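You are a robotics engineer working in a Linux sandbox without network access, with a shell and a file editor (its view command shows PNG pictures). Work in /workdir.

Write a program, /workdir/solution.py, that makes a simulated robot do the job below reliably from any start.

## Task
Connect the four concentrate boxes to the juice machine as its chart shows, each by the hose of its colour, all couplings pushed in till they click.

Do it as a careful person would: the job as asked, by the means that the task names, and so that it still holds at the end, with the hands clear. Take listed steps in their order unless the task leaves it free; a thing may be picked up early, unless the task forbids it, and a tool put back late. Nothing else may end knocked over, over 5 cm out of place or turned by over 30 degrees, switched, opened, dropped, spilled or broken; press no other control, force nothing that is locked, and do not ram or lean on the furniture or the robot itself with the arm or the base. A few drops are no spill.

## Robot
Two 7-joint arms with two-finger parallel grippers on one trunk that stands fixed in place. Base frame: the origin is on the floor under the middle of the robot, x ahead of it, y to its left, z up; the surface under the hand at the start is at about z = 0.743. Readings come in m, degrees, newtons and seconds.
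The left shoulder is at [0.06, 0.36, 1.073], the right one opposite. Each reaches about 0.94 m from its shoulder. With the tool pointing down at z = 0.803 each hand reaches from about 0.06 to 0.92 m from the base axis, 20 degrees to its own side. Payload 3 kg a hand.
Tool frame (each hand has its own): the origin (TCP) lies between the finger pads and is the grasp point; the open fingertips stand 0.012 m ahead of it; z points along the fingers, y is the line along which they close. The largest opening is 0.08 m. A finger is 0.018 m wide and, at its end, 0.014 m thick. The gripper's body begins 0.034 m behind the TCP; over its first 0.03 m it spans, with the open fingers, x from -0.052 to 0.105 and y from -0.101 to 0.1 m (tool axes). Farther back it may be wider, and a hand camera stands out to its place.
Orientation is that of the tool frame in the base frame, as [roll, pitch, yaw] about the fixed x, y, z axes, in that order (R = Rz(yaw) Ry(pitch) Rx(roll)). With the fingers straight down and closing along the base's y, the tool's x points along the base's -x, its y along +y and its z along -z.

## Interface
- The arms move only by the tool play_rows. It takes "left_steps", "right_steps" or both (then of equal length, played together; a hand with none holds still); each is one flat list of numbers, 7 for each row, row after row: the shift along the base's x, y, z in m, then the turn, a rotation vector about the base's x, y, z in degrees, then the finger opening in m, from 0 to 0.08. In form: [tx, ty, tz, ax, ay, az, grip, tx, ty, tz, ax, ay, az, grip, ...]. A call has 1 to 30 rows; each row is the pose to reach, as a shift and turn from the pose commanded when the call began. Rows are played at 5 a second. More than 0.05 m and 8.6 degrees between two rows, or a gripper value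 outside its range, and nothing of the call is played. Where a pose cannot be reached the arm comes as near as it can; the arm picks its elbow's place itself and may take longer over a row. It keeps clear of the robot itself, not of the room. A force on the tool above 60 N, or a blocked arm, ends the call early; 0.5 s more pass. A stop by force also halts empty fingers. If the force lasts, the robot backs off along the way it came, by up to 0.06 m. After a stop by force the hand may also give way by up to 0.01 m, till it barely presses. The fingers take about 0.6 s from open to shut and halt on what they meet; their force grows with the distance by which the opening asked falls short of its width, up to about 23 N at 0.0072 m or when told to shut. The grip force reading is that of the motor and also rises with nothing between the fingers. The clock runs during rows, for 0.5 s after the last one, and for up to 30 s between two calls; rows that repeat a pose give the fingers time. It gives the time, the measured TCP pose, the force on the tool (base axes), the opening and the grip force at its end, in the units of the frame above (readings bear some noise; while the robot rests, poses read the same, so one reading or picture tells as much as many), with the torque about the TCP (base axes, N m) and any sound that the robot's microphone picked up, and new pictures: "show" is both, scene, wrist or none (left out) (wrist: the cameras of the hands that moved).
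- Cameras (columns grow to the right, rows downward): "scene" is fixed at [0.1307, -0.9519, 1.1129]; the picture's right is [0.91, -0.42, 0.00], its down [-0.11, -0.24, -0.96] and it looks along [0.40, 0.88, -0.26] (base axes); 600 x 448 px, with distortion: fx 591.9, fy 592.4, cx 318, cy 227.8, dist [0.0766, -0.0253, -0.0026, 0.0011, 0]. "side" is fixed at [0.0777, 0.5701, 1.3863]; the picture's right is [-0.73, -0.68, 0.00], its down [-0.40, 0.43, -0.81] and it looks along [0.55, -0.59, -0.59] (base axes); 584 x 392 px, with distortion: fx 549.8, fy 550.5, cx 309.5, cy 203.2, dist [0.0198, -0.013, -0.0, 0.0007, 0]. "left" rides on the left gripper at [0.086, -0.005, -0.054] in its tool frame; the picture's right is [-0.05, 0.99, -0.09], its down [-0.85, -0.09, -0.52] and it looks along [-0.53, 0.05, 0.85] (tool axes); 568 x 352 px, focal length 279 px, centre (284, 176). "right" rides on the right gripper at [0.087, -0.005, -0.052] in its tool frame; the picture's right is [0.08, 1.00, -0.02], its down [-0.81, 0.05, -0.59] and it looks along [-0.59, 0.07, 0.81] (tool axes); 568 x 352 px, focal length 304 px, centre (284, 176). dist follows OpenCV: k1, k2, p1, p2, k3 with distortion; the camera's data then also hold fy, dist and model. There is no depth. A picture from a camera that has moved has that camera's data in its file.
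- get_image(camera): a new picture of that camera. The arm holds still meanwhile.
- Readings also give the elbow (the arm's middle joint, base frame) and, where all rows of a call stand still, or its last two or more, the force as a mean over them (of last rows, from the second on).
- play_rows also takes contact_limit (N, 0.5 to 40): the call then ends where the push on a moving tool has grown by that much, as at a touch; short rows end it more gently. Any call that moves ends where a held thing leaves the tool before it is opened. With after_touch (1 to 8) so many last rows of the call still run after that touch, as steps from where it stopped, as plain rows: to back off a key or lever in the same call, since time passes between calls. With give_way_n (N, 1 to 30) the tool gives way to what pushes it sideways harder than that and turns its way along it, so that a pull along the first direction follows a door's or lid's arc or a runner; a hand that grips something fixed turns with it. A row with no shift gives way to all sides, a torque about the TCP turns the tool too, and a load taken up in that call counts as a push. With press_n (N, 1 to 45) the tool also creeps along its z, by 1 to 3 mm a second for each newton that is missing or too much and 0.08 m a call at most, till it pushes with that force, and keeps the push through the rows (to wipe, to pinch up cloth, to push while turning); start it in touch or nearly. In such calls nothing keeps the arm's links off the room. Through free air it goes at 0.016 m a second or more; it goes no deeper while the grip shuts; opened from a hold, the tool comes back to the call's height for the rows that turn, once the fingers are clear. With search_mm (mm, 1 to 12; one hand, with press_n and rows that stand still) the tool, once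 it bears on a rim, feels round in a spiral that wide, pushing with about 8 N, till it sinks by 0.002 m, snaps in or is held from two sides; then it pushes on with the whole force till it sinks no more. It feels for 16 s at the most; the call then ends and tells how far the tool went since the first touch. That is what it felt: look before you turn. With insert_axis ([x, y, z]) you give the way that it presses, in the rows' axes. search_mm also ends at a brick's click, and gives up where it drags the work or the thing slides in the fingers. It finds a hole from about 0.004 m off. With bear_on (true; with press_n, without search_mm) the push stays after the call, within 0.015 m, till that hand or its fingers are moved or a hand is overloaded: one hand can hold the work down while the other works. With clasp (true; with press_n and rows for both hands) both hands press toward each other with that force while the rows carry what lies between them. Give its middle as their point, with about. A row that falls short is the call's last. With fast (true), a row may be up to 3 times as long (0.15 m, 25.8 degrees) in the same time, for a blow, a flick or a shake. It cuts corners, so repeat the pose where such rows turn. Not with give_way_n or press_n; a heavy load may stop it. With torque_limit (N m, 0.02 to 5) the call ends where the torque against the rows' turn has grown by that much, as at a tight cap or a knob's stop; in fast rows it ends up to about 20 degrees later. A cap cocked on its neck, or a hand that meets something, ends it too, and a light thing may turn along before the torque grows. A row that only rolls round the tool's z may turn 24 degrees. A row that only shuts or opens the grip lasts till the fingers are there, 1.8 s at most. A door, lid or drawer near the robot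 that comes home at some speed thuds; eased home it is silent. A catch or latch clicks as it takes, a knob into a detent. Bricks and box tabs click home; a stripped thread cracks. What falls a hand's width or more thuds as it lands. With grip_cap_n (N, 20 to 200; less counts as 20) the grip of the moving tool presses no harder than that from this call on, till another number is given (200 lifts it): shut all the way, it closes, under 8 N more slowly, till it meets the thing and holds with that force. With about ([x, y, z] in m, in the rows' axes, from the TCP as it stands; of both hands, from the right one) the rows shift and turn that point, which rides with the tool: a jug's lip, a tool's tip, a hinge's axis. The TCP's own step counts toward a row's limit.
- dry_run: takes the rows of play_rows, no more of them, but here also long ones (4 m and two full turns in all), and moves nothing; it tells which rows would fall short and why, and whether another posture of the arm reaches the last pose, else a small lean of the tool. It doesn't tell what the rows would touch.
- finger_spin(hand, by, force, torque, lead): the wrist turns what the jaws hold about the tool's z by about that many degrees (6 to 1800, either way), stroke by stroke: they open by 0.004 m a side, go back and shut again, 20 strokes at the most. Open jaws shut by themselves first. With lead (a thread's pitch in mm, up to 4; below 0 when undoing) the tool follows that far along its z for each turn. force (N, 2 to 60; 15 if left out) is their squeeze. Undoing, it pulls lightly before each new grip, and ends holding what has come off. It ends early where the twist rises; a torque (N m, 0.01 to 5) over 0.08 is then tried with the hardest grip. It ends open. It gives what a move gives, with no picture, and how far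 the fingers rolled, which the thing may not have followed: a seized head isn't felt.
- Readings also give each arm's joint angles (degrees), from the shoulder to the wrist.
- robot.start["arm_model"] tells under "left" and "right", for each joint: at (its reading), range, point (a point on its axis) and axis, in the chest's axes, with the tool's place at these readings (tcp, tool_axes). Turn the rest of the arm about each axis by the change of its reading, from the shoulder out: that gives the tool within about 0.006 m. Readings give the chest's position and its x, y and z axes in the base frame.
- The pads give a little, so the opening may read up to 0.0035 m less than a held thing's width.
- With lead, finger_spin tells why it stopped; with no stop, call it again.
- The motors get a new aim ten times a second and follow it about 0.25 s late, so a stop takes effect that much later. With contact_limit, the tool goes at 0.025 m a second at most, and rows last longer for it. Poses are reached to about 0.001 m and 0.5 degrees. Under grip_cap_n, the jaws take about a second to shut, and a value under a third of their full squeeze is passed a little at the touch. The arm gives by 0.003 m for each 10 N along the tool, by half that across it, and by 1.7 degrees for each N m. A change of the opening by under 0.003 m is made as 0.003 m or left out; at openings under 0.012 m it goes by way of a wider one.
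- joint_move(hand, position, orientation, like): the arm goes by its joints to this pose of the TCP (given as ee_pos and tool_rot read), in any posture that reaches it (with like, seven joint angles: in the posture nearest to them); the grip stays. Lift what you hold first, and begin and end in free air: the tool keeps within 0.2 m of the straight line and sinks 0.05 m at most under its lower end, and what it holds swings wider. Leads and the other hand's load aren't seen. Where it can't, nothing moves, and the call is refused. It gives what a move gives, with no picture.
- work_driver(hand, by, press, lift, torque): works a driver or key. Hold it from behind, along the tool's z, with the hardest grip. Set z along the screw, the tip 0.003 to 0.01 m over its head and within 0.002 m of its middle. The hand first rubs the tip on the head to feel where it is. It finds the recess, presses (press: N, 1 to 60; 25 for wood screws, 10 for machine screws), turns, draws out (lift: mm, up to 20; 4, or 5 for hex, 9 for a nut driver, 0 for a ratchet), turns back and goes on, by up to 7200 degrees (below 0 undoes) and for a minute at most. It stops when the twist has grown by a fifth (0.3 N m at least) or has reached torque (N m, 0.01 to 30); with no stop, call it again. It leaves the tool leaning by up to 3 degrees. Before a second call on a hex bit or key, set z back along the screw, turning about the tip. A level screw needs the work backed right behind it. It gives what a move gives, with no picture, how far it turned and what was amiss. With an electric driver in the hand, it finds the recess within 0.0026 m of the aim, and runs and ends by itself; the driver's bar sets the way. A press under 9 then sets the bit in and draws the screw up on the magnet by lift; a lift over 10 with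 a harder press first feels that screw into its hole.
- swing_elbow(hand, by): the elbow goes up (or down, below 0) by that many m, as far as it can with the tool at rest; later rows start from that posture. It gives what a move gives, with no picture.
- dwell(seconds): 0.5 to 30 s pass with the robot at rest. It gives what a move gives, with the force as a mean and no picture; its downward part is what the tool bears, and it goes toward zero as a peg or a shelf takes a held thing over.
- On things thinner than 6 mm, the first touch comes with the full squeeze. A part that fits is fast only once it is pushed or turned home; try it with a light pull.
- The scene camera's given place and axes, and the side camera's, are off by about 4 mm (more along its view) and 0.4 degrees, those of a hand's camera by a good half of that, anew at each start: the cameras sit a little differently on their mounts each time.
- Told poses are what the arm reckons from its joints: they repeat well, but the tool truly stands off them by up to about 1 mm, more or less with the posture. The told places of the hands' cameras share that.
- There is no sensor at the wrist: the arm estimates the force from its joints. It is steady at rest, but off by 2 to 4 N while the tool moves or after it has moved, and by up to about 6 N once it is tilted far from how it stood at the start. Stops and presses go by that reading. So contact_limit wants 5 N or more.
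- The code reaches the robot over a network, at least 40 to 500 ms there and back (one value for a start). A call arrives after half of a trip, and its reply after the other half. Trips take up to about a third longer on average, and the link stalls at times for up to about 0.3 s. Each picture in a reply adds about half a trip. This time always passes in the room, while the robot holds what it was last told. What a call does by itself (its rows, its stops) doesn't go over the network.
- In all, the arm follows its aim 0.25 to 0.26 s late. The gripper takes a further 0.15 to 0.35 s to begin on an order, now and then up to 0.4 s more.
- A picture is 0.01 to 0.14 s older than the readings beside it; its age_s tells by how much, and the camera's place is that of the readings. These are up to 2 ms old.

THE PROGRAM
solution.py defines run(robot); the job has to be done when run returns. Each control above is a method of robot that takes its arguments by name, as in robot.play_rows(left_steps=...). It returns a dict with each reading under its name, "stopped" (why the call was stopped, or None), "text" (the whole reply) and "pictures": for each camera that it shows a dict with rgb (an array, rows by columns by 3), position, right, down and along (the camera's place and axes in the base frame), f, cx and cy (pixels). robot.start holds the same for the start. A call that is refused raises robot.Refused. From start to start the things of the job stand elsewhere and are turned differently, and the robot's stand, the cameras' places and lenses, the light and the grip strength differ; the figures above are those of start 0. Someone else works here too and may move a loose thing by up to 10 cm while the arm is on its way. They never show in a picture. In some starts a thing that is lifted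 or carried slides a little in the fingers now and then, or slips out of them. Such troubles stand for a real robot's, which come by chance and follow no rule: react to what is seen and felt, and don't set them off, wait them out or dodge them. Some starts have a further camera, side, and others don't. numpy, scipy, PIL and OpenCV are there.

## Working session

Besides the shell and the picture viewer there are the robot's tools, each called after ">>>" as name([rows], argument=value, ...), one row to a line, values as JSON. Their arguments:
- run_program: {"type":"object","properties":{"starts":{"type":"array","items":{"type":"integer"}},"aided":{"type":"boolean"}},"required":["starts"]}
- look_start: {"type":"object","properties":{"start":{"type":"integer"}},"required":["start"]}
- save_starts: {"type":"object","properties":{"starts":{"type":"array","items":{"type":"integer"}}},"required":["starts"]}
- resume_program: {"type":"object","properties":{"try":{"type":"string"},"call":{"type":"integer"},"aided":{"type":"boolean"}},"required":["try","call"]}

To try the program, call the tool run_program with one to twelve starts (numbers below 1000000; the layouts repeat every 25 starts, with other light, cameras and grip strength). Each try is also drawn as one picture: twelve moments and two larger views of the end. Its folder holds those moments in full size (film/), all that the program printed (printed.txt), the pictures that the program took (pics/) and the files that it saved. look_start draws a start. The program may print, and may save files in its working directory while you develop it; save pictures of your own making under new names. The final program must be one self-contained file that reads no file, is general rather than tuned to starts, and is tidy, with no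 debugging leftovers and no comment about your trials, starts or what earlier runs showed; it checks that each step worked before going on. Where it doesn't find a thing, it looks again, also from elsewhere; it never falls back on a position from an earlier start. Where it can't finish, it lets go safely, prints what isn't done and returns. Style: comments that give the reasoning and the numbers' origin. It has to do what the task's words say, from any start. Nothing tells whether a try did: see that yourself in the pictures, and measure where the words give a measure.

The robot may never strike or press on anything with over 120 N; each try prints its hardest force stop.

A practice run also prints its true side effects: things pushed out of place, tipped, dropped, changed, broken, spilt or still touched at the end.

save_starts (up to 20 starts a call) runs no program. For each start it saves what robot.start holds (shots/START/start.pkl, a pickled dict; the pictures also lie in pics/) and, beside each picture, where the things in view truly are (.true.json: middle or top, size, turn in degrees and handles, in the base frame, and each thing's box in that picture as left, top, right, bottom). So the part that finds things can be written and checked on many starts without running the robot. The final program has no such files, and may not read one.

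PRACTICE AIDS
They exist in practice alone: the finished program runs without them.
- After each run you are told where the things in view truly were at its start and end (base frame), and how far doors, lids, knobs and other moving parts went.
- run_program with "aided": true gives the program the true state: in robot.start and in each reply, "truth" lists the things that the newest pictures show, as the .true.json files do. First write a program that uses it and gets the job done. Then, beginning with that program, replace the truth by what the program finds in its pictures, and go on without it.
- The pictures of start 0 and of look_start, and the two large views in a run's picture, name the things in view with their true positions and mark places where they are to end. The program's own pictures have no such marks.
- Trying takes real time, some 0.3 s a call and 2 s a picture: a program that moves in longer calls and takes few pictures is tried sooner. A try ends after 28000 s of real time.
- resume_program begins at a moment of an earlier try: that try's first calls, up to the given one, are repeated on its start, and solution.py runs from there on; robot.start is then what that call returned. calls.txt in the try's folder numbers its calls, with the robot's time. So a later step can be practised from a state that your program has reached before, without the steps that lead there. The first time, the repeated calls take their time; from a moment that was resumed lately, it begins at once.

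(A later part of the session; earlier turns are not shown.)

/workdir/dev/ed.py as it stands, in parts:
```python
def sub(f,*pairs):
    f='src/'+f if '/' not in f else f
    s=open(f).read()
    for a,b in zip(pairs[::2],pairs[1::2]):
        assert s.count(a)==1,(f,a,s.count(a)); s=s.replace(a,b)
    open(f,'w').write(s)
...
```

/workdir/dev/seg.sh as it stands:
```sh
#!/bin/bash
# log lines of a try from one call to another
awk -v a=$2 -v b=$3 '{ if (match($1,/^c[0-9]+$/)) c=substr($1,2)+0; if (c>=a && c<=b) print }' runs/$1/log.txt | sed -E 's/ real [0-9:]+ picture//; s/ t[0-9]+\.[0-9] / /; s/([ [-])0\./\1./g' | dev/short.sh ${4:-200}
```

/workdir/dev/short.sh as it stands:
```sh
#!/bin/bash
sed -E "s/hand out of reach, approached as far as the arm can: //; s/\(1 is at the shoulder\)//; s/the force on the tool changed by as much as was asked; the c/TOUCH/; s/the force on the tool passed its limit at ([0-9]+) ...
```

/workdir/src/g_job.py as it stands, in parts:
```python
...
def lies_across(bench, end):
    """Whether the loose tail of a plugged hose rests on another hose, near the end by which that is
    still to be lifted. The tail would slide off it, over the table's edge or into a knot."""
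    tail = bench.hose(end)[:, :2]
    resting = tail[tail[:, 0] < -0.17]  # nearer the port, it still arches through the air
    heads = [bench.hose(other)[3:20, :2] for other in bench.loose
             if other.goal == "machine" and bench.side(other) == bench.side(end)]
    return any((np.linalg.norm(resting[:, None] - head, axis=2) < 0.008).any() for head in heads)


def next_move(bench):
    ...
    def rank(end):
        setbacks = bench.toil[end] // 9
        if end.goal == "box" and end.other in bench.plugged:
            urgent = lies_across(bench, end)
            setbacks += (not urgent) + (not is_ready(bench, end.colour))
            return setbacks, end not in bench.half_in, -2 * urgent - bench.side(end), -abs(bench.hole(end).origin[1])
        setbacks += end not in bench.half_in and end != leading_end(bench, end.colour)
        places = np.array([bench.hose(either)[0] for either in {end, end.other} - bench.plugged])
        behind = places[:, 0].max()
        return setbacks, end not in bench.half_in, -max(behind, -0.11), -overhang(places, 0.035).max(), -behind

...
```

```bash
cd /workdir && dev/seg.sh 073_start2085 452 473 200 | grep -v "^c[0-9]" | head -40; cat dev/mock.py
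```

```text
 c452 l [-.1361 -.0359 .31 ] 64 -0 -0 F [.3,-.4,-1.3] g .0799 J -5 1 61 102 {cl7} 
 c453 l [-.2815 .2752 .4361] 0 -7 -0 F [1.0,-.9,-.3] g .0799 J -18 -8 86 23 
 c453 r [-.281 -.2647 .4361] 0 -7 0 F [1.5,-1.4,-.5] g .0799 J -20 -6 84 21 
 c454 p082_left
 c455 p083_right
 filled 1.00* .98* 1.00* .00 .00 .00 1.00* .00
couplings green ['0.87 -.206 .264 120','0.86 -.338 .020 135','0.49 -.310 -.020 150']
couplings yellow ['0.53 -.290 -.020 -180','0.53 -.132 -.020 -165','0.51 -.206 -.034 -180']
couplings purple ['0.84 -.180 -.336 -75','0.56 -.184 .008 -120','0.55 -.028 .064 -180']
 hold 6.19 + 38.31 at 34 skew 0 of 56
 hold 8.51 + 34.37 at 30 skew 0 of 56
 hold 8.70 + 33.98 at 30 skew 0 of 56
 hold 11.80 + 30.57 at 26 skew 0 of 56
 hold 11.80 + 28.97 at 26 skew 0 of 56
 hold 14.76 + 21.89 at 22 skew 0 of 56
 hold 14.76 + 21.77 at 22 skew 0 of 56
NEXT yellow/box right (-.343 -.005 .0132 h-4 t5) -> (-.148 -.205 .0132 h59 t5)
 c456 r [-.3481 -.0044 .2508] -5 -0 0 F [.6,-1.0,-.6] g .0799 J 0 0 46 53 
 c456 l [-.2605 .5208 .4664] -0 -0 0 F [.2,.0,.1] g .0799 J -38 -25 87 0 
 c457 p084_right
 hold 5.60 + 36.42 at 32 skew 0 of 56
 hold 11.80 + 29.93 at 26 skew 0 of 56
 hold 11.80 + 28.36 at 26 skew 0 of 56
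 hold 16.30 + 23.58 at 22 skew 0 of 56
 hold 16.30 + 23.30 at 22 skew 0 of 56
 hold 16.30 + 23.23 at 22 skew 0 of 56
GRIP right (-.343 -.001 .0132 h-12 t5) -> (-.148 -.201 .0132 h52 t5)
 c458 r [-.348 -.0005 .25 ] -12 0 0 F [-.5,-1.5,-1.8] g .0337 J 2 0 46 60 
 c458 l [-.2606 .5212 .4653] 0 0 -0 F [1.1,-.9,-.1] g .0799 J -38 -25 87 0 
 c459 r [-.3424 -.0014 .0377] -12 5 0 F [2.6,-1.6,1.0] g .0337 J -6 -6 12 67 {cl11} 
 c460 r [-.3419 -.0005 .0322] -12 5 0 F [2.2,-.4,1.8] g .0337 J -6 -6 11 68 {cl7} TOUCH 
 c461 r [-.3424 -.0013 .0317] -12 5 0 F [1.9,-.1,2.0] g .0337 J -6 -6 11 68 {cl7} TOUCH 
take failed
 c462 r [-.3425 -.0013 .0318] -12 5 0 F [1.5,.0,1.9] g .0337 J -6 -6 11 68 
 c463 r [-.3477 -.0003 .1294] -12 -0 -0 F [-.3,-1.9,-1.7] g .0337 J 0 0 29 60 {cl11} 
 c464 r [-.3473 -.0001 .1306] -32 0 0 F [1.7,.8,-.8] g .0799 J -1 0 28 81 {cl11} 
 c465 r [-.3474 -.0002 .1305] -12 0 0 F [1.7,-1.9,.9] g .0799 J 1 -1 28 62 {cl11} 
 c466 r [-.3484 .0001 .3104] -12 -0 0 F [1.1,.2,-1.6] g .0799 J 2 0 55 60 {cl7} 
 c467 l [-.2626 .2752 .4747] -0 17 -0 F [.4,-.2,1.5] g .0799 J -13 -18 69 27 
 c467 r [-.2622 -.2643 .4739] -0 17 -0 F [1.5,-1.4,-1.2] g .0799 J -16 -18 65 28 
# smoke test of solution.py: a robot that obeys exactly and shows the nearest stored picture
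import sys,os,glob,pickle,runpy,numpy as np
from scipy.spatial.transform import Rotation as R
d='/workdir/runs/'+(sys.argv[1] if len(sys.argv)>1 else '019_start305'); N=int(sys.argv[2]) if len(sys.argv)>2 else 150
P=[(f.split('_')[-1][:-4],pickle.load(open(f,'rb'))['pic']) for f in sorted(glob.glob(d+'/p*.pkl'))]
class Done(BaseException): pass
class Robot:
    class Refused(Exception): pass
    def __init__(s): s.start=pickle.load(open('/workdir/shots/0/start.pkl','rb')); s.s=dict(s.start); s.i=0; s.n=0; s.rng=np.random.default_rng(0)
    def play_rows(s,**k):
        s.n+=1
        if s.n>N: raise Done
        s.s=dict(s.s,stopped=None,text='')
        for h in('left','right'):
            if h+'_steps' in k:
                A=np.reshape(k[h+'_steps'],(-1,7)); r=A[-1]; assert len(A)<=30 and np.isfinite(A).all() and (0<=A[:,6]).all() and (A[:,6]<=.08).all()
                B=np.vstack([np.zeros(7),A]); assert np.linalg.norm(np.diff(B[:,:3],axis=0),axis=1).max()<=.05; Q=R.from_rotvec(B[:,3:6],degrees=True); assert np.degrees((Q[1:]*Q[:-1].inv()).magnitude()).max()<8.6
                s.s[h+'_ee_pos']=list(s.s[h+'_ee_pos']+r[:3]); s.s[h+'_tool_rot']=list((R.from_rotvec(r[3:6],degrees=True)*R.from_euler('xyz',s.s[h+'_tool_rot'],degrees=True)).as_euler('xyz',degrees=True)); s.s[h+'_finger_gap']=max(r[6],.017)
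        import json; json.dumps(k)
        if 'press_n' in k and s.rng.random()<.25: s.s['text']='heard: snap'
        return s.s
    def joint_move(s,**k): return s.s
    def swing_elbow(s,**k): return s.s
    def get_image(s,camera):
        at=R.from_euler('xyz',s.s[camera+'_tool_rot'],degrees=True); pos=at.apply([.086,-.005,-.053])+s.s[camera+'_ee_pos']; al=at.apply([-.55,0,.83])
        s.i=j=min((j for j in range(len(P)) if P[j][0]==camera),key=lambda j:np.linalg.norm(P[j][1]['position']-pos)+.3*np.linalg.norm(P[j][1]['along']-al)+.002*abs(j-s.i-2))
        return dict(s.s,pictures={camera:P[j][1]})
os.makedirs('/tmp/mock',exist_ok=True); os.chdir('/tmp/mock')
try: runpy.run_path('/workdir/solution.py')['run'](Robot()); print('returned')
except Done: print('ok, cut off')
```

```bash
cd /workdir && grep -E "^plan" runs/073_start2085/log.txt | cut -c1-170 | head -24; echo; grep -E "^plan" runs/073_start2081/log.txt | cut -c1-170 | head -24
```

```text
plan orange z8* n13 > 0.078 0.358 -2 ; green z8* n7 > 0.057 0.211 1
plan purple z8* n9 > 0.064 -0.224 9 ; purple z18 n9 > 0.058 -0.210 1 ; yellow z17 n26 > 0.074 -0.352 0
plan green z8* n7 > 0.057 0.210 1
plan yellow z17 n7 > -0.034 -0.395 11 ; yellow z17 n28 > 0.082 -0.412 2 ; purple z17 n10 > 0.054 -0.208 1
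plan purple z18 n11 > 0.053 -0.206 -2 ; yellow z17 n25 > 0.077 -0.385 -0
plan yellow z17 n25 > 0.077 -0.385 -0 ; purple z18 n10 > 0.044 -0.209 0 ; purple z8* n6 > 0.054 -0.209 -1
plan yellow z17 n23 > 0.073 -0.407 2 ; purple z17 n10 > 0.054 -0.208 1
plan yellow z17 n23 > 0.078 -0.409 -1 ; purple z17 n10 > 0.054 -0.208 1
plan purple z17 n10 > 0.039 -0.206 0 ; purple z8* n7 > 0.053 -0.206 -1 ; yellow z8* n23 > 0.074 -0.341 -1
plan purple z8* n7 > 0.060 -0.222 2 ; yellow z8* n23 > 0.074 -0.340 -1
plan yellow z8* n23 > 0.075 -0.339 -1 ; purple z8* n7 > 0.062 -0.221 1
plan yellow z8* n9 > 0.076 -0.345 1 ; purple z11* n7 > 0.062 -0.224 1
plan purple z11* n7 > 0.062 -0.224 1
plan purple z11* n7 > 0.061 -0.222 1
plan purple z11* n7 > 0.056 -0.238 8
plan purple z17 n7 > 0.050 -0.240 11 ; purple z11* n7 > 0.055 -0.250 15 ; purple z8* n7 > 0.061 -0.260 18 ; purple z11* n15 > 0.079 -0.235 2
plan purple z8* n8 > 0.067 -0.223 6

plan orange z17 n33 > -0.012 0.388 21 ; orange z17 n29 > 0.078 0.447 1 ; green z17 n25 > 0.079 0.309 2
plan purple z11* n16 > 0.078 -0.264 -2 ; yellow z18 n23 > 0.008 -0.417 -7 ; yellow z8* n19 > 0.080 -0.404 -2
plan orange z18 n25 > -0.015 0.404 30 ; orange z17 n31 > 0.079 0.448 2 ; green z17 n25 > 0.079 0.309 2
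plan purple z8* n12 > 0.073 -0.260 -1 ; yellow z18 n23 > 0.008 -0.417 -7 ; yellow z8* n19 > 0.080 -0.404 -2
plan orange z8* n22 > 0.078 0.463 2 ; green z17 n26 > 0.079 0.313 1
plan purple z8* n6 > 0.075 -0.257 -1 ; yellow z18 n23 > 0.007 -0.418 -7 ; yellow z8* n19 > 0.079 -0.405 -2
plan green z17 n26 > 0.079 0.313 1
plan yellow z18 n23 > 0.007 -0.416 -7 ; yellow z8* n19 > 0.079 -0.403 -2
plan green z17 n25 > 0.081 0.321 2
plan yellow z8* n20 > 0.080 -0.490 -2
plan green z17 n24 > 0.081 0.307 1
plan yellow z8* n11 > 0.083 -0.480 -2
plan orange z8* n7 > 0.082 0.442 -1 ; green z17 n22 > 0.079 0.303 1
plan green z17 n22 > 0.079 0.303 1
plan green z18 n23 > 0.077 0.329 2
plan green z17 n21 > 0.079 0.302 2
plan green z8* n7 > 0.027 0.293 17 ; green z17 n19 > 0.081 0.310 1
plan green z18 n21 > 0.079 0.316 0
plan green z8* n7 > 0.029 0.294 19 ; green z17 n20 > 0.081 0.318 1
```

```bash
cd /workdir && cat src/d_push.py
```

```text
# ------------------------------------------------------------------- planning pushes on boxes
# A box slides at 8 to 17 N and a coupling takes 15 to 40 N to click, so each box has to stand
# square against the rail. It is too wide to grip; the shut fingertips push it there.

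# Tilt and height of the pushing tool: low, or else with the gripper's body above the boxes and
# only the fingers beside them. Any but the lowest push could tip a box over its long edge.
PUSH_STYLES = ((42, 0.08), (42, 0.11), (25, 0.178), (8, 0.172), (-34, 0.184))
# The hand is always turned off the face's normal, so that one finger touches, with its corner. That
# holds by friction up to a slant of about 30 degrees; two fingers flat on a face chatter and skid.
PUSH_SKEWS, PUSH_SLANTS = (-60, -35, -18, 18, 35, 60), (-28, -15, 0, 15, 28)
PUSH_STEP, RUN_UP = 0.005, 3  # a push starts so many steps, twice the cameras' error, off the box
FRICTION_RADIUS = 0.095  # a box bears on its corners
LONGEST_SPAN = 0.465  # from port to socket; the hose is 0.52 m long and needs two bends


@dataclass
class Push:
    colour: str
    hand: str
    opening: float
    touch: np.ndarray
    path: list  # of tool poses, a step apart
    result: Frame
    effort: float


def slot_limits(port):
    """Between which y a box is in reach of its hose and has at least 2 cm of rail behind it."""
    outmost = RAIL_END_Y + BOX_WIDTH / 2 - 0.02
    return np.clip(PORT_Y[port] + np.array([-1, 1]) * LONGEST_SPAN, -outmost, outmost)


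def dot(a, b):
    return (a * b).sum(-1)


def cross(a, b):
    return a[..., 0] * b[..., 1] - a[..., 1] * b[..., 0]


def turned(points, heading):
    return points[..., :1] * direction(heading) + points[..., 1:2] * direction(heading + 90)


def rear_corner(heading, side):
    """From a box's middle to its rear corner on the left (side 90) or right (-90)."""
    return (BOX_DEPTH * direction(heading) + BOX_WIDTH * direction(heading + side)) / 2


def hind_corner(place, heading):
    """From a box's middle to the corner that meets the rail or a foot first, and the slack left there."""
    corners = np.array([rear_corner(heading, side) for side in (90, -90)])
    x, y, _ = np.moveaxis(place + corners, -1, 0)
    slack = np.where(np.abs(y) < FOOT_END_Y, FOOT_X, RAIL_X) - x
    return np.where((slack[0] < slack[1])[..., None], *corners), slack.min(0)


def is_backed(place, heading, turn=2, play=0.005):
    """Whether a box stands square against the rail or a foot."""
    return (np.abs(heading) < turn) & (hind_corner(place, heading)[1] < play)


def held_back(shift, spin, corner, facing, touching):
    """What a wall that faces some way leaves of a box's motion: it holds the corner that touches it
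    still, or lets it slip with a friction of 0.7 (35 degrees)."""
    lever, normal = np.cross(UP, corner) / FRICTION_RADIUS, direction(facing)
    speed = shift + np.cross(UP, corner) * spin[:, None]
    holding = lever * (dot(lever, speed) / (1 + dot(lever, lever)))[:, None] - speed
    way = direction(facing + np.clip(wrap(heading_of(holding) - facing), -35, 35))
    size = -dot(speed, normal) / (dot(way, normal) + dot(lever, normal) * dot(lever, way))
    reaction = way * (np.maximum(size, 0) * touching)[:, None]
    return shift + reaction, spin + cross(corner, reaction) / FRICTION_RADIUS ** 2


def slide(box, contacts, forces):
    """Places and headings, step by step, of a box that is pushed slowly at each of some points in
    some direction (both in its own frame), and the share of the push that still moves it. It moves
    along the sum of the forces and turns by their torque over the square of the friction radius."""
    place, heading = np.tile(box.origin, (len(forces), 1)), np.full(len(forces), float(box.heading))
    track, outward = [(place, heading, np.ones(len(forces)))], np.copysign(90, box.origin[1])
    for _ in range(44):
        shift, arm = direction(heading + forces), turned(contacts, heading)
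        spin = cross(arm, shift) / FRICTION_RADIUS ** 2
        # The inner rear corner may meet the machine's side.
        inner = rear_corner(heading, -outward)
        on_side = gap(rectangle(place + inner, 0, 0, 0, 0), [CABINET]) < 0.002
        shift, spin = held_back(shift, spin, inner, outward, on_side)
        # With the hind corner past the rail's end, that end meets the box's back, or nothing does.
        corner, slack = hind_corner(place, heading)
        past = np.maximum(0, np.abs((place + corner)[:, 1]) - RAIL_END_Y + 0.012) * np.sign(place[:, 1])
        missed = past * heading > 0
        inset = (past * ~missed)[:, None] * direction(heading + 90)
        shift, spin = held_back(shift, spin, corner - inset, 180, (slack + inset[:, 0] < 0) & ~missed)
        ease = np.hypot(np.linalg.norm(shift, axis=1), spin * FRICTION_RADIUS)
        # A box wedges between both, and hooks behind the rail's end unless that corner comes forward.
        ease *= ~(on_side & (dot(shift + np.cross(UP, inner) * spin[:, None], direction(outward)) < -0.1))
        ease *= ~(missed & (slack < 0.007) & (shift[:, 0] - corner[:, 1] * spin > -0.3))
        scale = PUSH_STEP / np.maximum(np.linalg.norm(shift + np.cross(UP, arm) * spin[:, None], axis=1), 0.4)
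        place, heading = place + shift * scale[:, None], heading + np.degrees(spin * scale)
        track.append((place, heading, ease))
    return map(np.array, zip(*track))


def work_left(colour, place, heading, others, ports):
    """About how many pushes a box still needs."""
    def slot(place, heading):  # pushed on its front, it slides to the rail and turns about its corner
        corner, slack = hind_corner(place, heading)
        return (place + corner)[..., 1] + slack * np.sin(np.radians(heading)) + cross(corner, direction(heading))

    y = slot(place, heading)
    allowed = np.clip(np.copysign(np.maximum(np.abs(y), CABINET[4] + BOX_WIDTH / 2), y), *slot_limits(ports[colour]))
    astray = np.abs(y - allowed)
    done = is_backed(place, heading) & (astray < 0.005)
    for other in others:  # a box that still has to turn needs more room
        apart = np.abs(allowed - slot(other.origin, other.heading))
        astray += np.maximum(0, BOX_WIDTH + np.abs(heading) / 3000 - apart)
    # Beyond 30 degrees a push on its front may no longer right it, and it takes several short pulls.
    return np.where(done, 0, 1.5 + np.abs(heading) / 30 + np.maximum(0, np.abs(heading) - 30) / 8 + astray / 0.03)


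def good_pushes(arms, colour, boxes, ports, tried):
    """The most promising pushes on one box that keep box and hand clear of everything else."""
    faces, contacts, slants = [], [], []
    for face, share, slant in itertools.product((0, 90, -90, 180), (-1, -0.5, 0, 0.5, 1), PUSH_SLANTS):
        depth, width = (BOX_DEPTH, BOX_WIDTH) if face % 180 == 0 else (BOX_WIDTH, BOX_DEPTH)
        contacts.append(turned(np.array([-depth / 2, share * (width / 2 - 0.018)]), face))
        faces.append(face)
        slants.append(slant)
    faces, contacts, slants = np.array(faces), np.array(contacts), np.array(slants)
    place, heading, ease = slide(boxes[colour], contacts, faces + slants)
    others = [box for name, box in boxes.items() if name != colour]
    obstacles = [box_outline(box.origin, box.heading) for box in others] + [CABINET]
    # Where there is no other way, a box may nudge its neighbour aside or glance off the machine.
    room = gap(box_outline(place, heading), obstacles + [PORT_BLOCK])
    overlap = np.maximum.accumulate(np.maximum(0, 0.002 - room))
    # A slanted push would slip then.
    free = (ease > 0.5) & (overlap < np.where(np.abs(slants) > 20, 0.003, 0.035)) & (np.abs(heading) < 85)
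    free &= (np.abs(place[..., 1]) < np.maximum(EDGE_Y - 0.065, np.abs(place[0, :, 1]) + 0.001))
    free &= place[..., 0] > np.minimum(-0.015, place[0, :, 0] - 0.015)  # the hoses lie further forward
    touch, facing = place + turned(contacts, heading), heading + faces
    # Where a wall takes part of the push, the finger has to lead by the arm's give, or it slips.
    touch += 0.012 * np.maximum.accumulate(ramp(ease, 1, 0))[..., None] * direction(facing)
    travel = PUSH_STEP * np.arange(len(place))[:, None]
    # A push across a box could tip it over unless it is low, or short and off centre, where it turns it.
    across, nudge = np.abs(np.sin(np.radians(faces + slants))), (np.abs(contacts[:, 0]) > 0.02) & (travel < 0.052)
    toil = np.maximum.accumulate(ramp(ease, 0.65, 0.5))
    left = work_left(colour, place, heading, others, ports)
    hand = "left" if boxes[colour].origin[1] > 0 else "right"
    options = []
    for (tilt, height), skew in itertools.product(PUSH_STYLES, PUSH_SKEWS):
        aim, opening = facing + skew, 0.04 if height < OVER_BOXES else 0.004  # spread out past the lug
        at = touch - fingertip_lead(abs(tilt)) * direction(aim) + height * UP
        at += np.sign(skew) * (opening / 2 + 0.012) * direction(aim + 90)
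        everything = obstacles + [box_outline(place, heading)] + [PORT_BLOCK] * (height < 0.1)
        if height < OVER_BOXES:
            clear = (hand_room(at, aim, tilt, everything) > 0.005) & (at[..., 0] < RAIL_X)
        else:
            clear = gap(rectangle(at, aim, -0.03 - tilt / 2500, 0.012, 0.02), obstacles) > 0.006
            clear &= tilt < 15 or gap(camera_outline(at, aim, tilt), everything) > 0  # leaning lowers it
        clear &= (hand_room(at, aim, tilt, [CABINET]) > 0.012) & ((height * across < 0.085) | nudge)
        possible = np.logical_and.accumulate(free & clear & (arms.access(hand, at, aim, tilt) > 0))
        effort = 0.6 + 2 * travel + (slants / 42) ** 4 + abs(skew) / 300 + 5 * height + overlap / 0.025
        effort += toil * (1 + (slants / 15) ** 2) + 0.5 * (height > 0.1) * across
        # A box that turns less than foreseen mustn't come to lie flat on the fingers.
        effort += ramp(np.sign(skew) * (heading[0] - heading), abs(skew) - 15, abs(skew))
        effort += ramp(np.abs(place[..., 1]), RAIL_END_Y - 0.02, RAIL_END_Y + 0.04)
        for push in tried:  # if it could be made again, it has come to nothing
            effort += np.linalg.norm(touch[0] - push.touch, axis=1) < 0.012
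            effort += np.linalg.norm(at[0] - push.path[RUN_UP].at, axis=1) < 0.012
        # Pushes shorter than the cameras' error might not touch at all.
        total = np.where(possible & ((travel > 0.012) | (left == 0)), left + effort, np.inf)
        options += [(total[end, k], k, end, at, aim, tilt, opening, effort[end, k])
                    for k, end in enumerate(total.argmin(0)) if np.isfinite(total[end, k])]
    pushes = {}
    for _, k, end, at, aim, tilt, opening, effort in sorted(options, key=lambda option: option[0]):
        # One push for each face and sense of turning keeps the choice varied.
        kind = (faces[k], np.round((heading[end, k] - heading[0, k]) / 15), np.round(place[end, k, 1] / 0.025))
        if kind not in pushes and len(pushes) < 16:
            path = [Pose(at[i, k], aim[i, k], tilt) for i in range(end + 1)]
            path[:0] = [path[0].shifted(i * PUSH_STEP * direction(facing[0, k])) for i in range(-RUN_UP, 0)]
            result = Frame(place[end, k], heading[end, k])
            pushes[kind] = Push(colour, hand, opening, touch[0, k], path, result, effort)
    return pushes.values()


def fingertip_lead(tilt):
    """How far the fingertips' front edge stands ahead of the TCP."""
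    return 0.012 * np.sin(np.radians(tilt)) + 0.009 * np.cos(np.radians(tilt))


def plan_pushes(arms, boxes, movable, ports, tried):
    """A short series of pushes that backs the movable boxes, or gets nearest to it: a best-first search."""
    def plan(pushes, state):
        left = sum(work_left(colour, state[colour].origin, state[colour].heading,
                             [box for name, box in state.items() if name != colour], ports)
                   for colour in movable)
        return 1.2 * left + sum(push.effort for push in pushes), left, pushes, state

    def cell(state):
        return tuple(np.round([[*state[colour].origin / 0.02, state[colour].heading / 10] for colour in movable]).flat)

    queue, visited = [plan([], boxes)], {}
    while queue and len(visited) < 80:
        queue.sort(key=lambda entry: entry[0])
        _, left, pushes, state = queue.pop(0)
        if left == 0:
            return pushes
        if cell(state) not in visited:
            visited[cell(state)] = (left + len(pushes) / 5 if pushes else np.inf, pushes)
            queue += [plan(pushes + [push], {**state, colour: push.result})
                      for colour in movable for push in good_pushes(arms, colour, state, ports, tried)]
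    return min(visited.values(), key=lambda entry: entry[0])[1]
```

```bash
cd /workdir && grep -n "^plan" runs/073_start2081/log.txt | sed -n '7p;9p;14p' | cut -c1-40; dev/seg.sh 073_start2081 140 165 170 | grep -v " r \[" | head -34
```

```text
105:plan green z17 n26 > 0.079 0.313 1
133:plan green z17 n25 > 0.081 0.321 2
198:plan green z17 n22 > 0.079 0.303 1
 c140 l [-.2623 .2751 .4746] -0 17 0 F [1.0,.7,.0] g .0799 J 22 14 65 -1 
 c141 p019_left
 c142 p020_right
boxes .89 h77 .069 .446 0 | .92 h132 .014 .282 20 | .94 h328 .071 -.259 -1 | .88 h105 .080 -.471 -4
plan green z17 n22 > .079 .303 1
 c143 l [-.101 .2703 .2498] -15 8 -0 F [2.3,2.3,.6] g .0041 J 27 -3 41 -4 
 c144 l [-.1019 .2713 .172 ] -15 8 0 F [1.5,1.7,1.3] g .0041 J 24 -10 30 0 {cl11} 
 c145 l [-.0796 .2817 .1781] -18 9 1 F [-18.2,-6.0,16.1] g .003 J 26 -12 32 -1 MISS .008 {cl37} 
 c146 l [-.0802 .2835 .1783] -18 8 1 F [-8.6,-.9,-.7] g .0038 J 25 -12 32 -1 {cl15} TOUCH 
 c147 l [-.0799 .2842 .1803] -18 8 0 F [-10.9,1.0,3.2] g .0035 J 26 -11 33 -3 {cl31} TOUCH 
 c148 l [-.0953 .2798 .18 ] -19 8 0 F [.2,1.5,.0] g .0041 J 27 -10 32 -4 
 c149 l [-.1198 .2823 .3094] -19 0 -0 F [3.3,1.0,-.4] g .0041 J 29 -1 59 -9 {cl7} 
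 c150 l [-.263 .2748 .4757] 0 17 -0 F [.5,.9,1.3] g .0799 J 24 16 66 -2 
 c151 p021_left
 c152 p022_right
boxes .89 h77 .069 .446 0 | .92 h132 .014 .283 19 | .90 h328 .070 -.258 -1 | .87 h104 .080 -.471 -5
plan green z18 n23 > .077 .329 2
 c153 l [-.0899 .2378 .2501] 1 -34 0 F [.0,.7,-.5] g .0041 J 32 -9 101 20 
 c154 l [-.0889 .2376 .1831] 1 -34 0 F [-.3,1.5,-.9] g .0041 J 33 -11 94 21 {cl11} 
 c155 l [-.0696 .2471 .1893] -0 -34 0 F [-20.3,-9.5,13.8] g .0032 J 31 -13 97 18 MISS .009 {cl38} 
 c156 l [-.0686 .248 .1922] -1 -33 0 F [-8.4,-1.2,6.1] g .0038 J 31 -13 97 18 {cl14} TOUCH 
 c157 l [-.0686 .2485 .1926] -1 -34 0 F [-7.0,.2,4.8] g .0041 J 31 -13 98 18 {cl30} TOUCH 
 c158 l [-.0862 .243 .1917] -1 -34 0 F [.2,1.4,-1.8] g .0041 J 32 -12 96 18 
 c159 l [-.1198 .2418 .3089] -1 -0 -0 F [-.1,.6,-.2] g .0041 J 36 -2 59 12 {cl7} 
 c160 l [-.2622 .2751 .4754] 0 17 -0 F [-1.6,1.2,-.3] g .0799 J 24 16 66 -2 
 c161 p023_left
 c162 p024_right
boxes .89 h77 .069 .447 0 | .91 h132 .014 .284 19 | .94 h329 .071 -.259 -1 | .88 h105 .080 -.471 -4
plan green z17 n21 > .079 .302 2
 c163 l [-.1055 .2845 .2494] 54 8 0 F [3.6,.0,2.2] g .0032 J 47 -19 49 76 
 c164 l [-.1044 .286 .1719] 54 8 0 F [-.2,-.1,-.2] g .0032 J 43 -31 41 85 {cl11} 
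 c165 l [-.0835 .2944 .1769] 50 8 -0 F [-22.1,-5.3,14.9] g .0024 J 42 -32 42 80 MISS .009 {cl40} 
```

```bash
cd /workdir && python - <<'E'
import sys; sys.path.insert(0,'dev')
from ed import *
sub('g_job.py','''    """Whether the loose tail of a plugged hose rests on another hose, near the end by which that is
    still to be lifted. The tail would slide off it, over the table's edge or into a knot."""''',
'''    """Whether the loose tail of a plugged hose rests on another hose, on the half by which that is
    still to be lifted. The tail would slide off it, over the table's edge or into a knot."""''',
'[3:20, :2]','[3:26, :2]',
'urgent = lies_across(bench, end)','urgent = end in bench.loose and lies_across(bench, end)')
E
diff -r src src_073; dev/build.sh && timeout 500 python dev/mock.py 072_start2081 300 | tail -2
```

```text
diff -r src/g_job.py src_073/g_job.py
283c283
<     """Whether the loose tail of a plugged hose rests on another hose, on the half by which that is
---
>     """Whether the loose tail of a plugged hose rests on another hose, near the end by which that is
287c287
<     heads = [bench.hose(other)[3:26, :2] for other in bench.loose
---
>     heads = [bench.hose(other)[3:20, :2] for other in bench.loose
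301c301
<             urgent = end in bench.loose and lies_across(bench, end)
---
>             urgent = lies_across(bench, end)
1811 solution.py
ok, cut off
```

```bash
cd /workdir && cp -r src src_074
```

```text
(no output)
```

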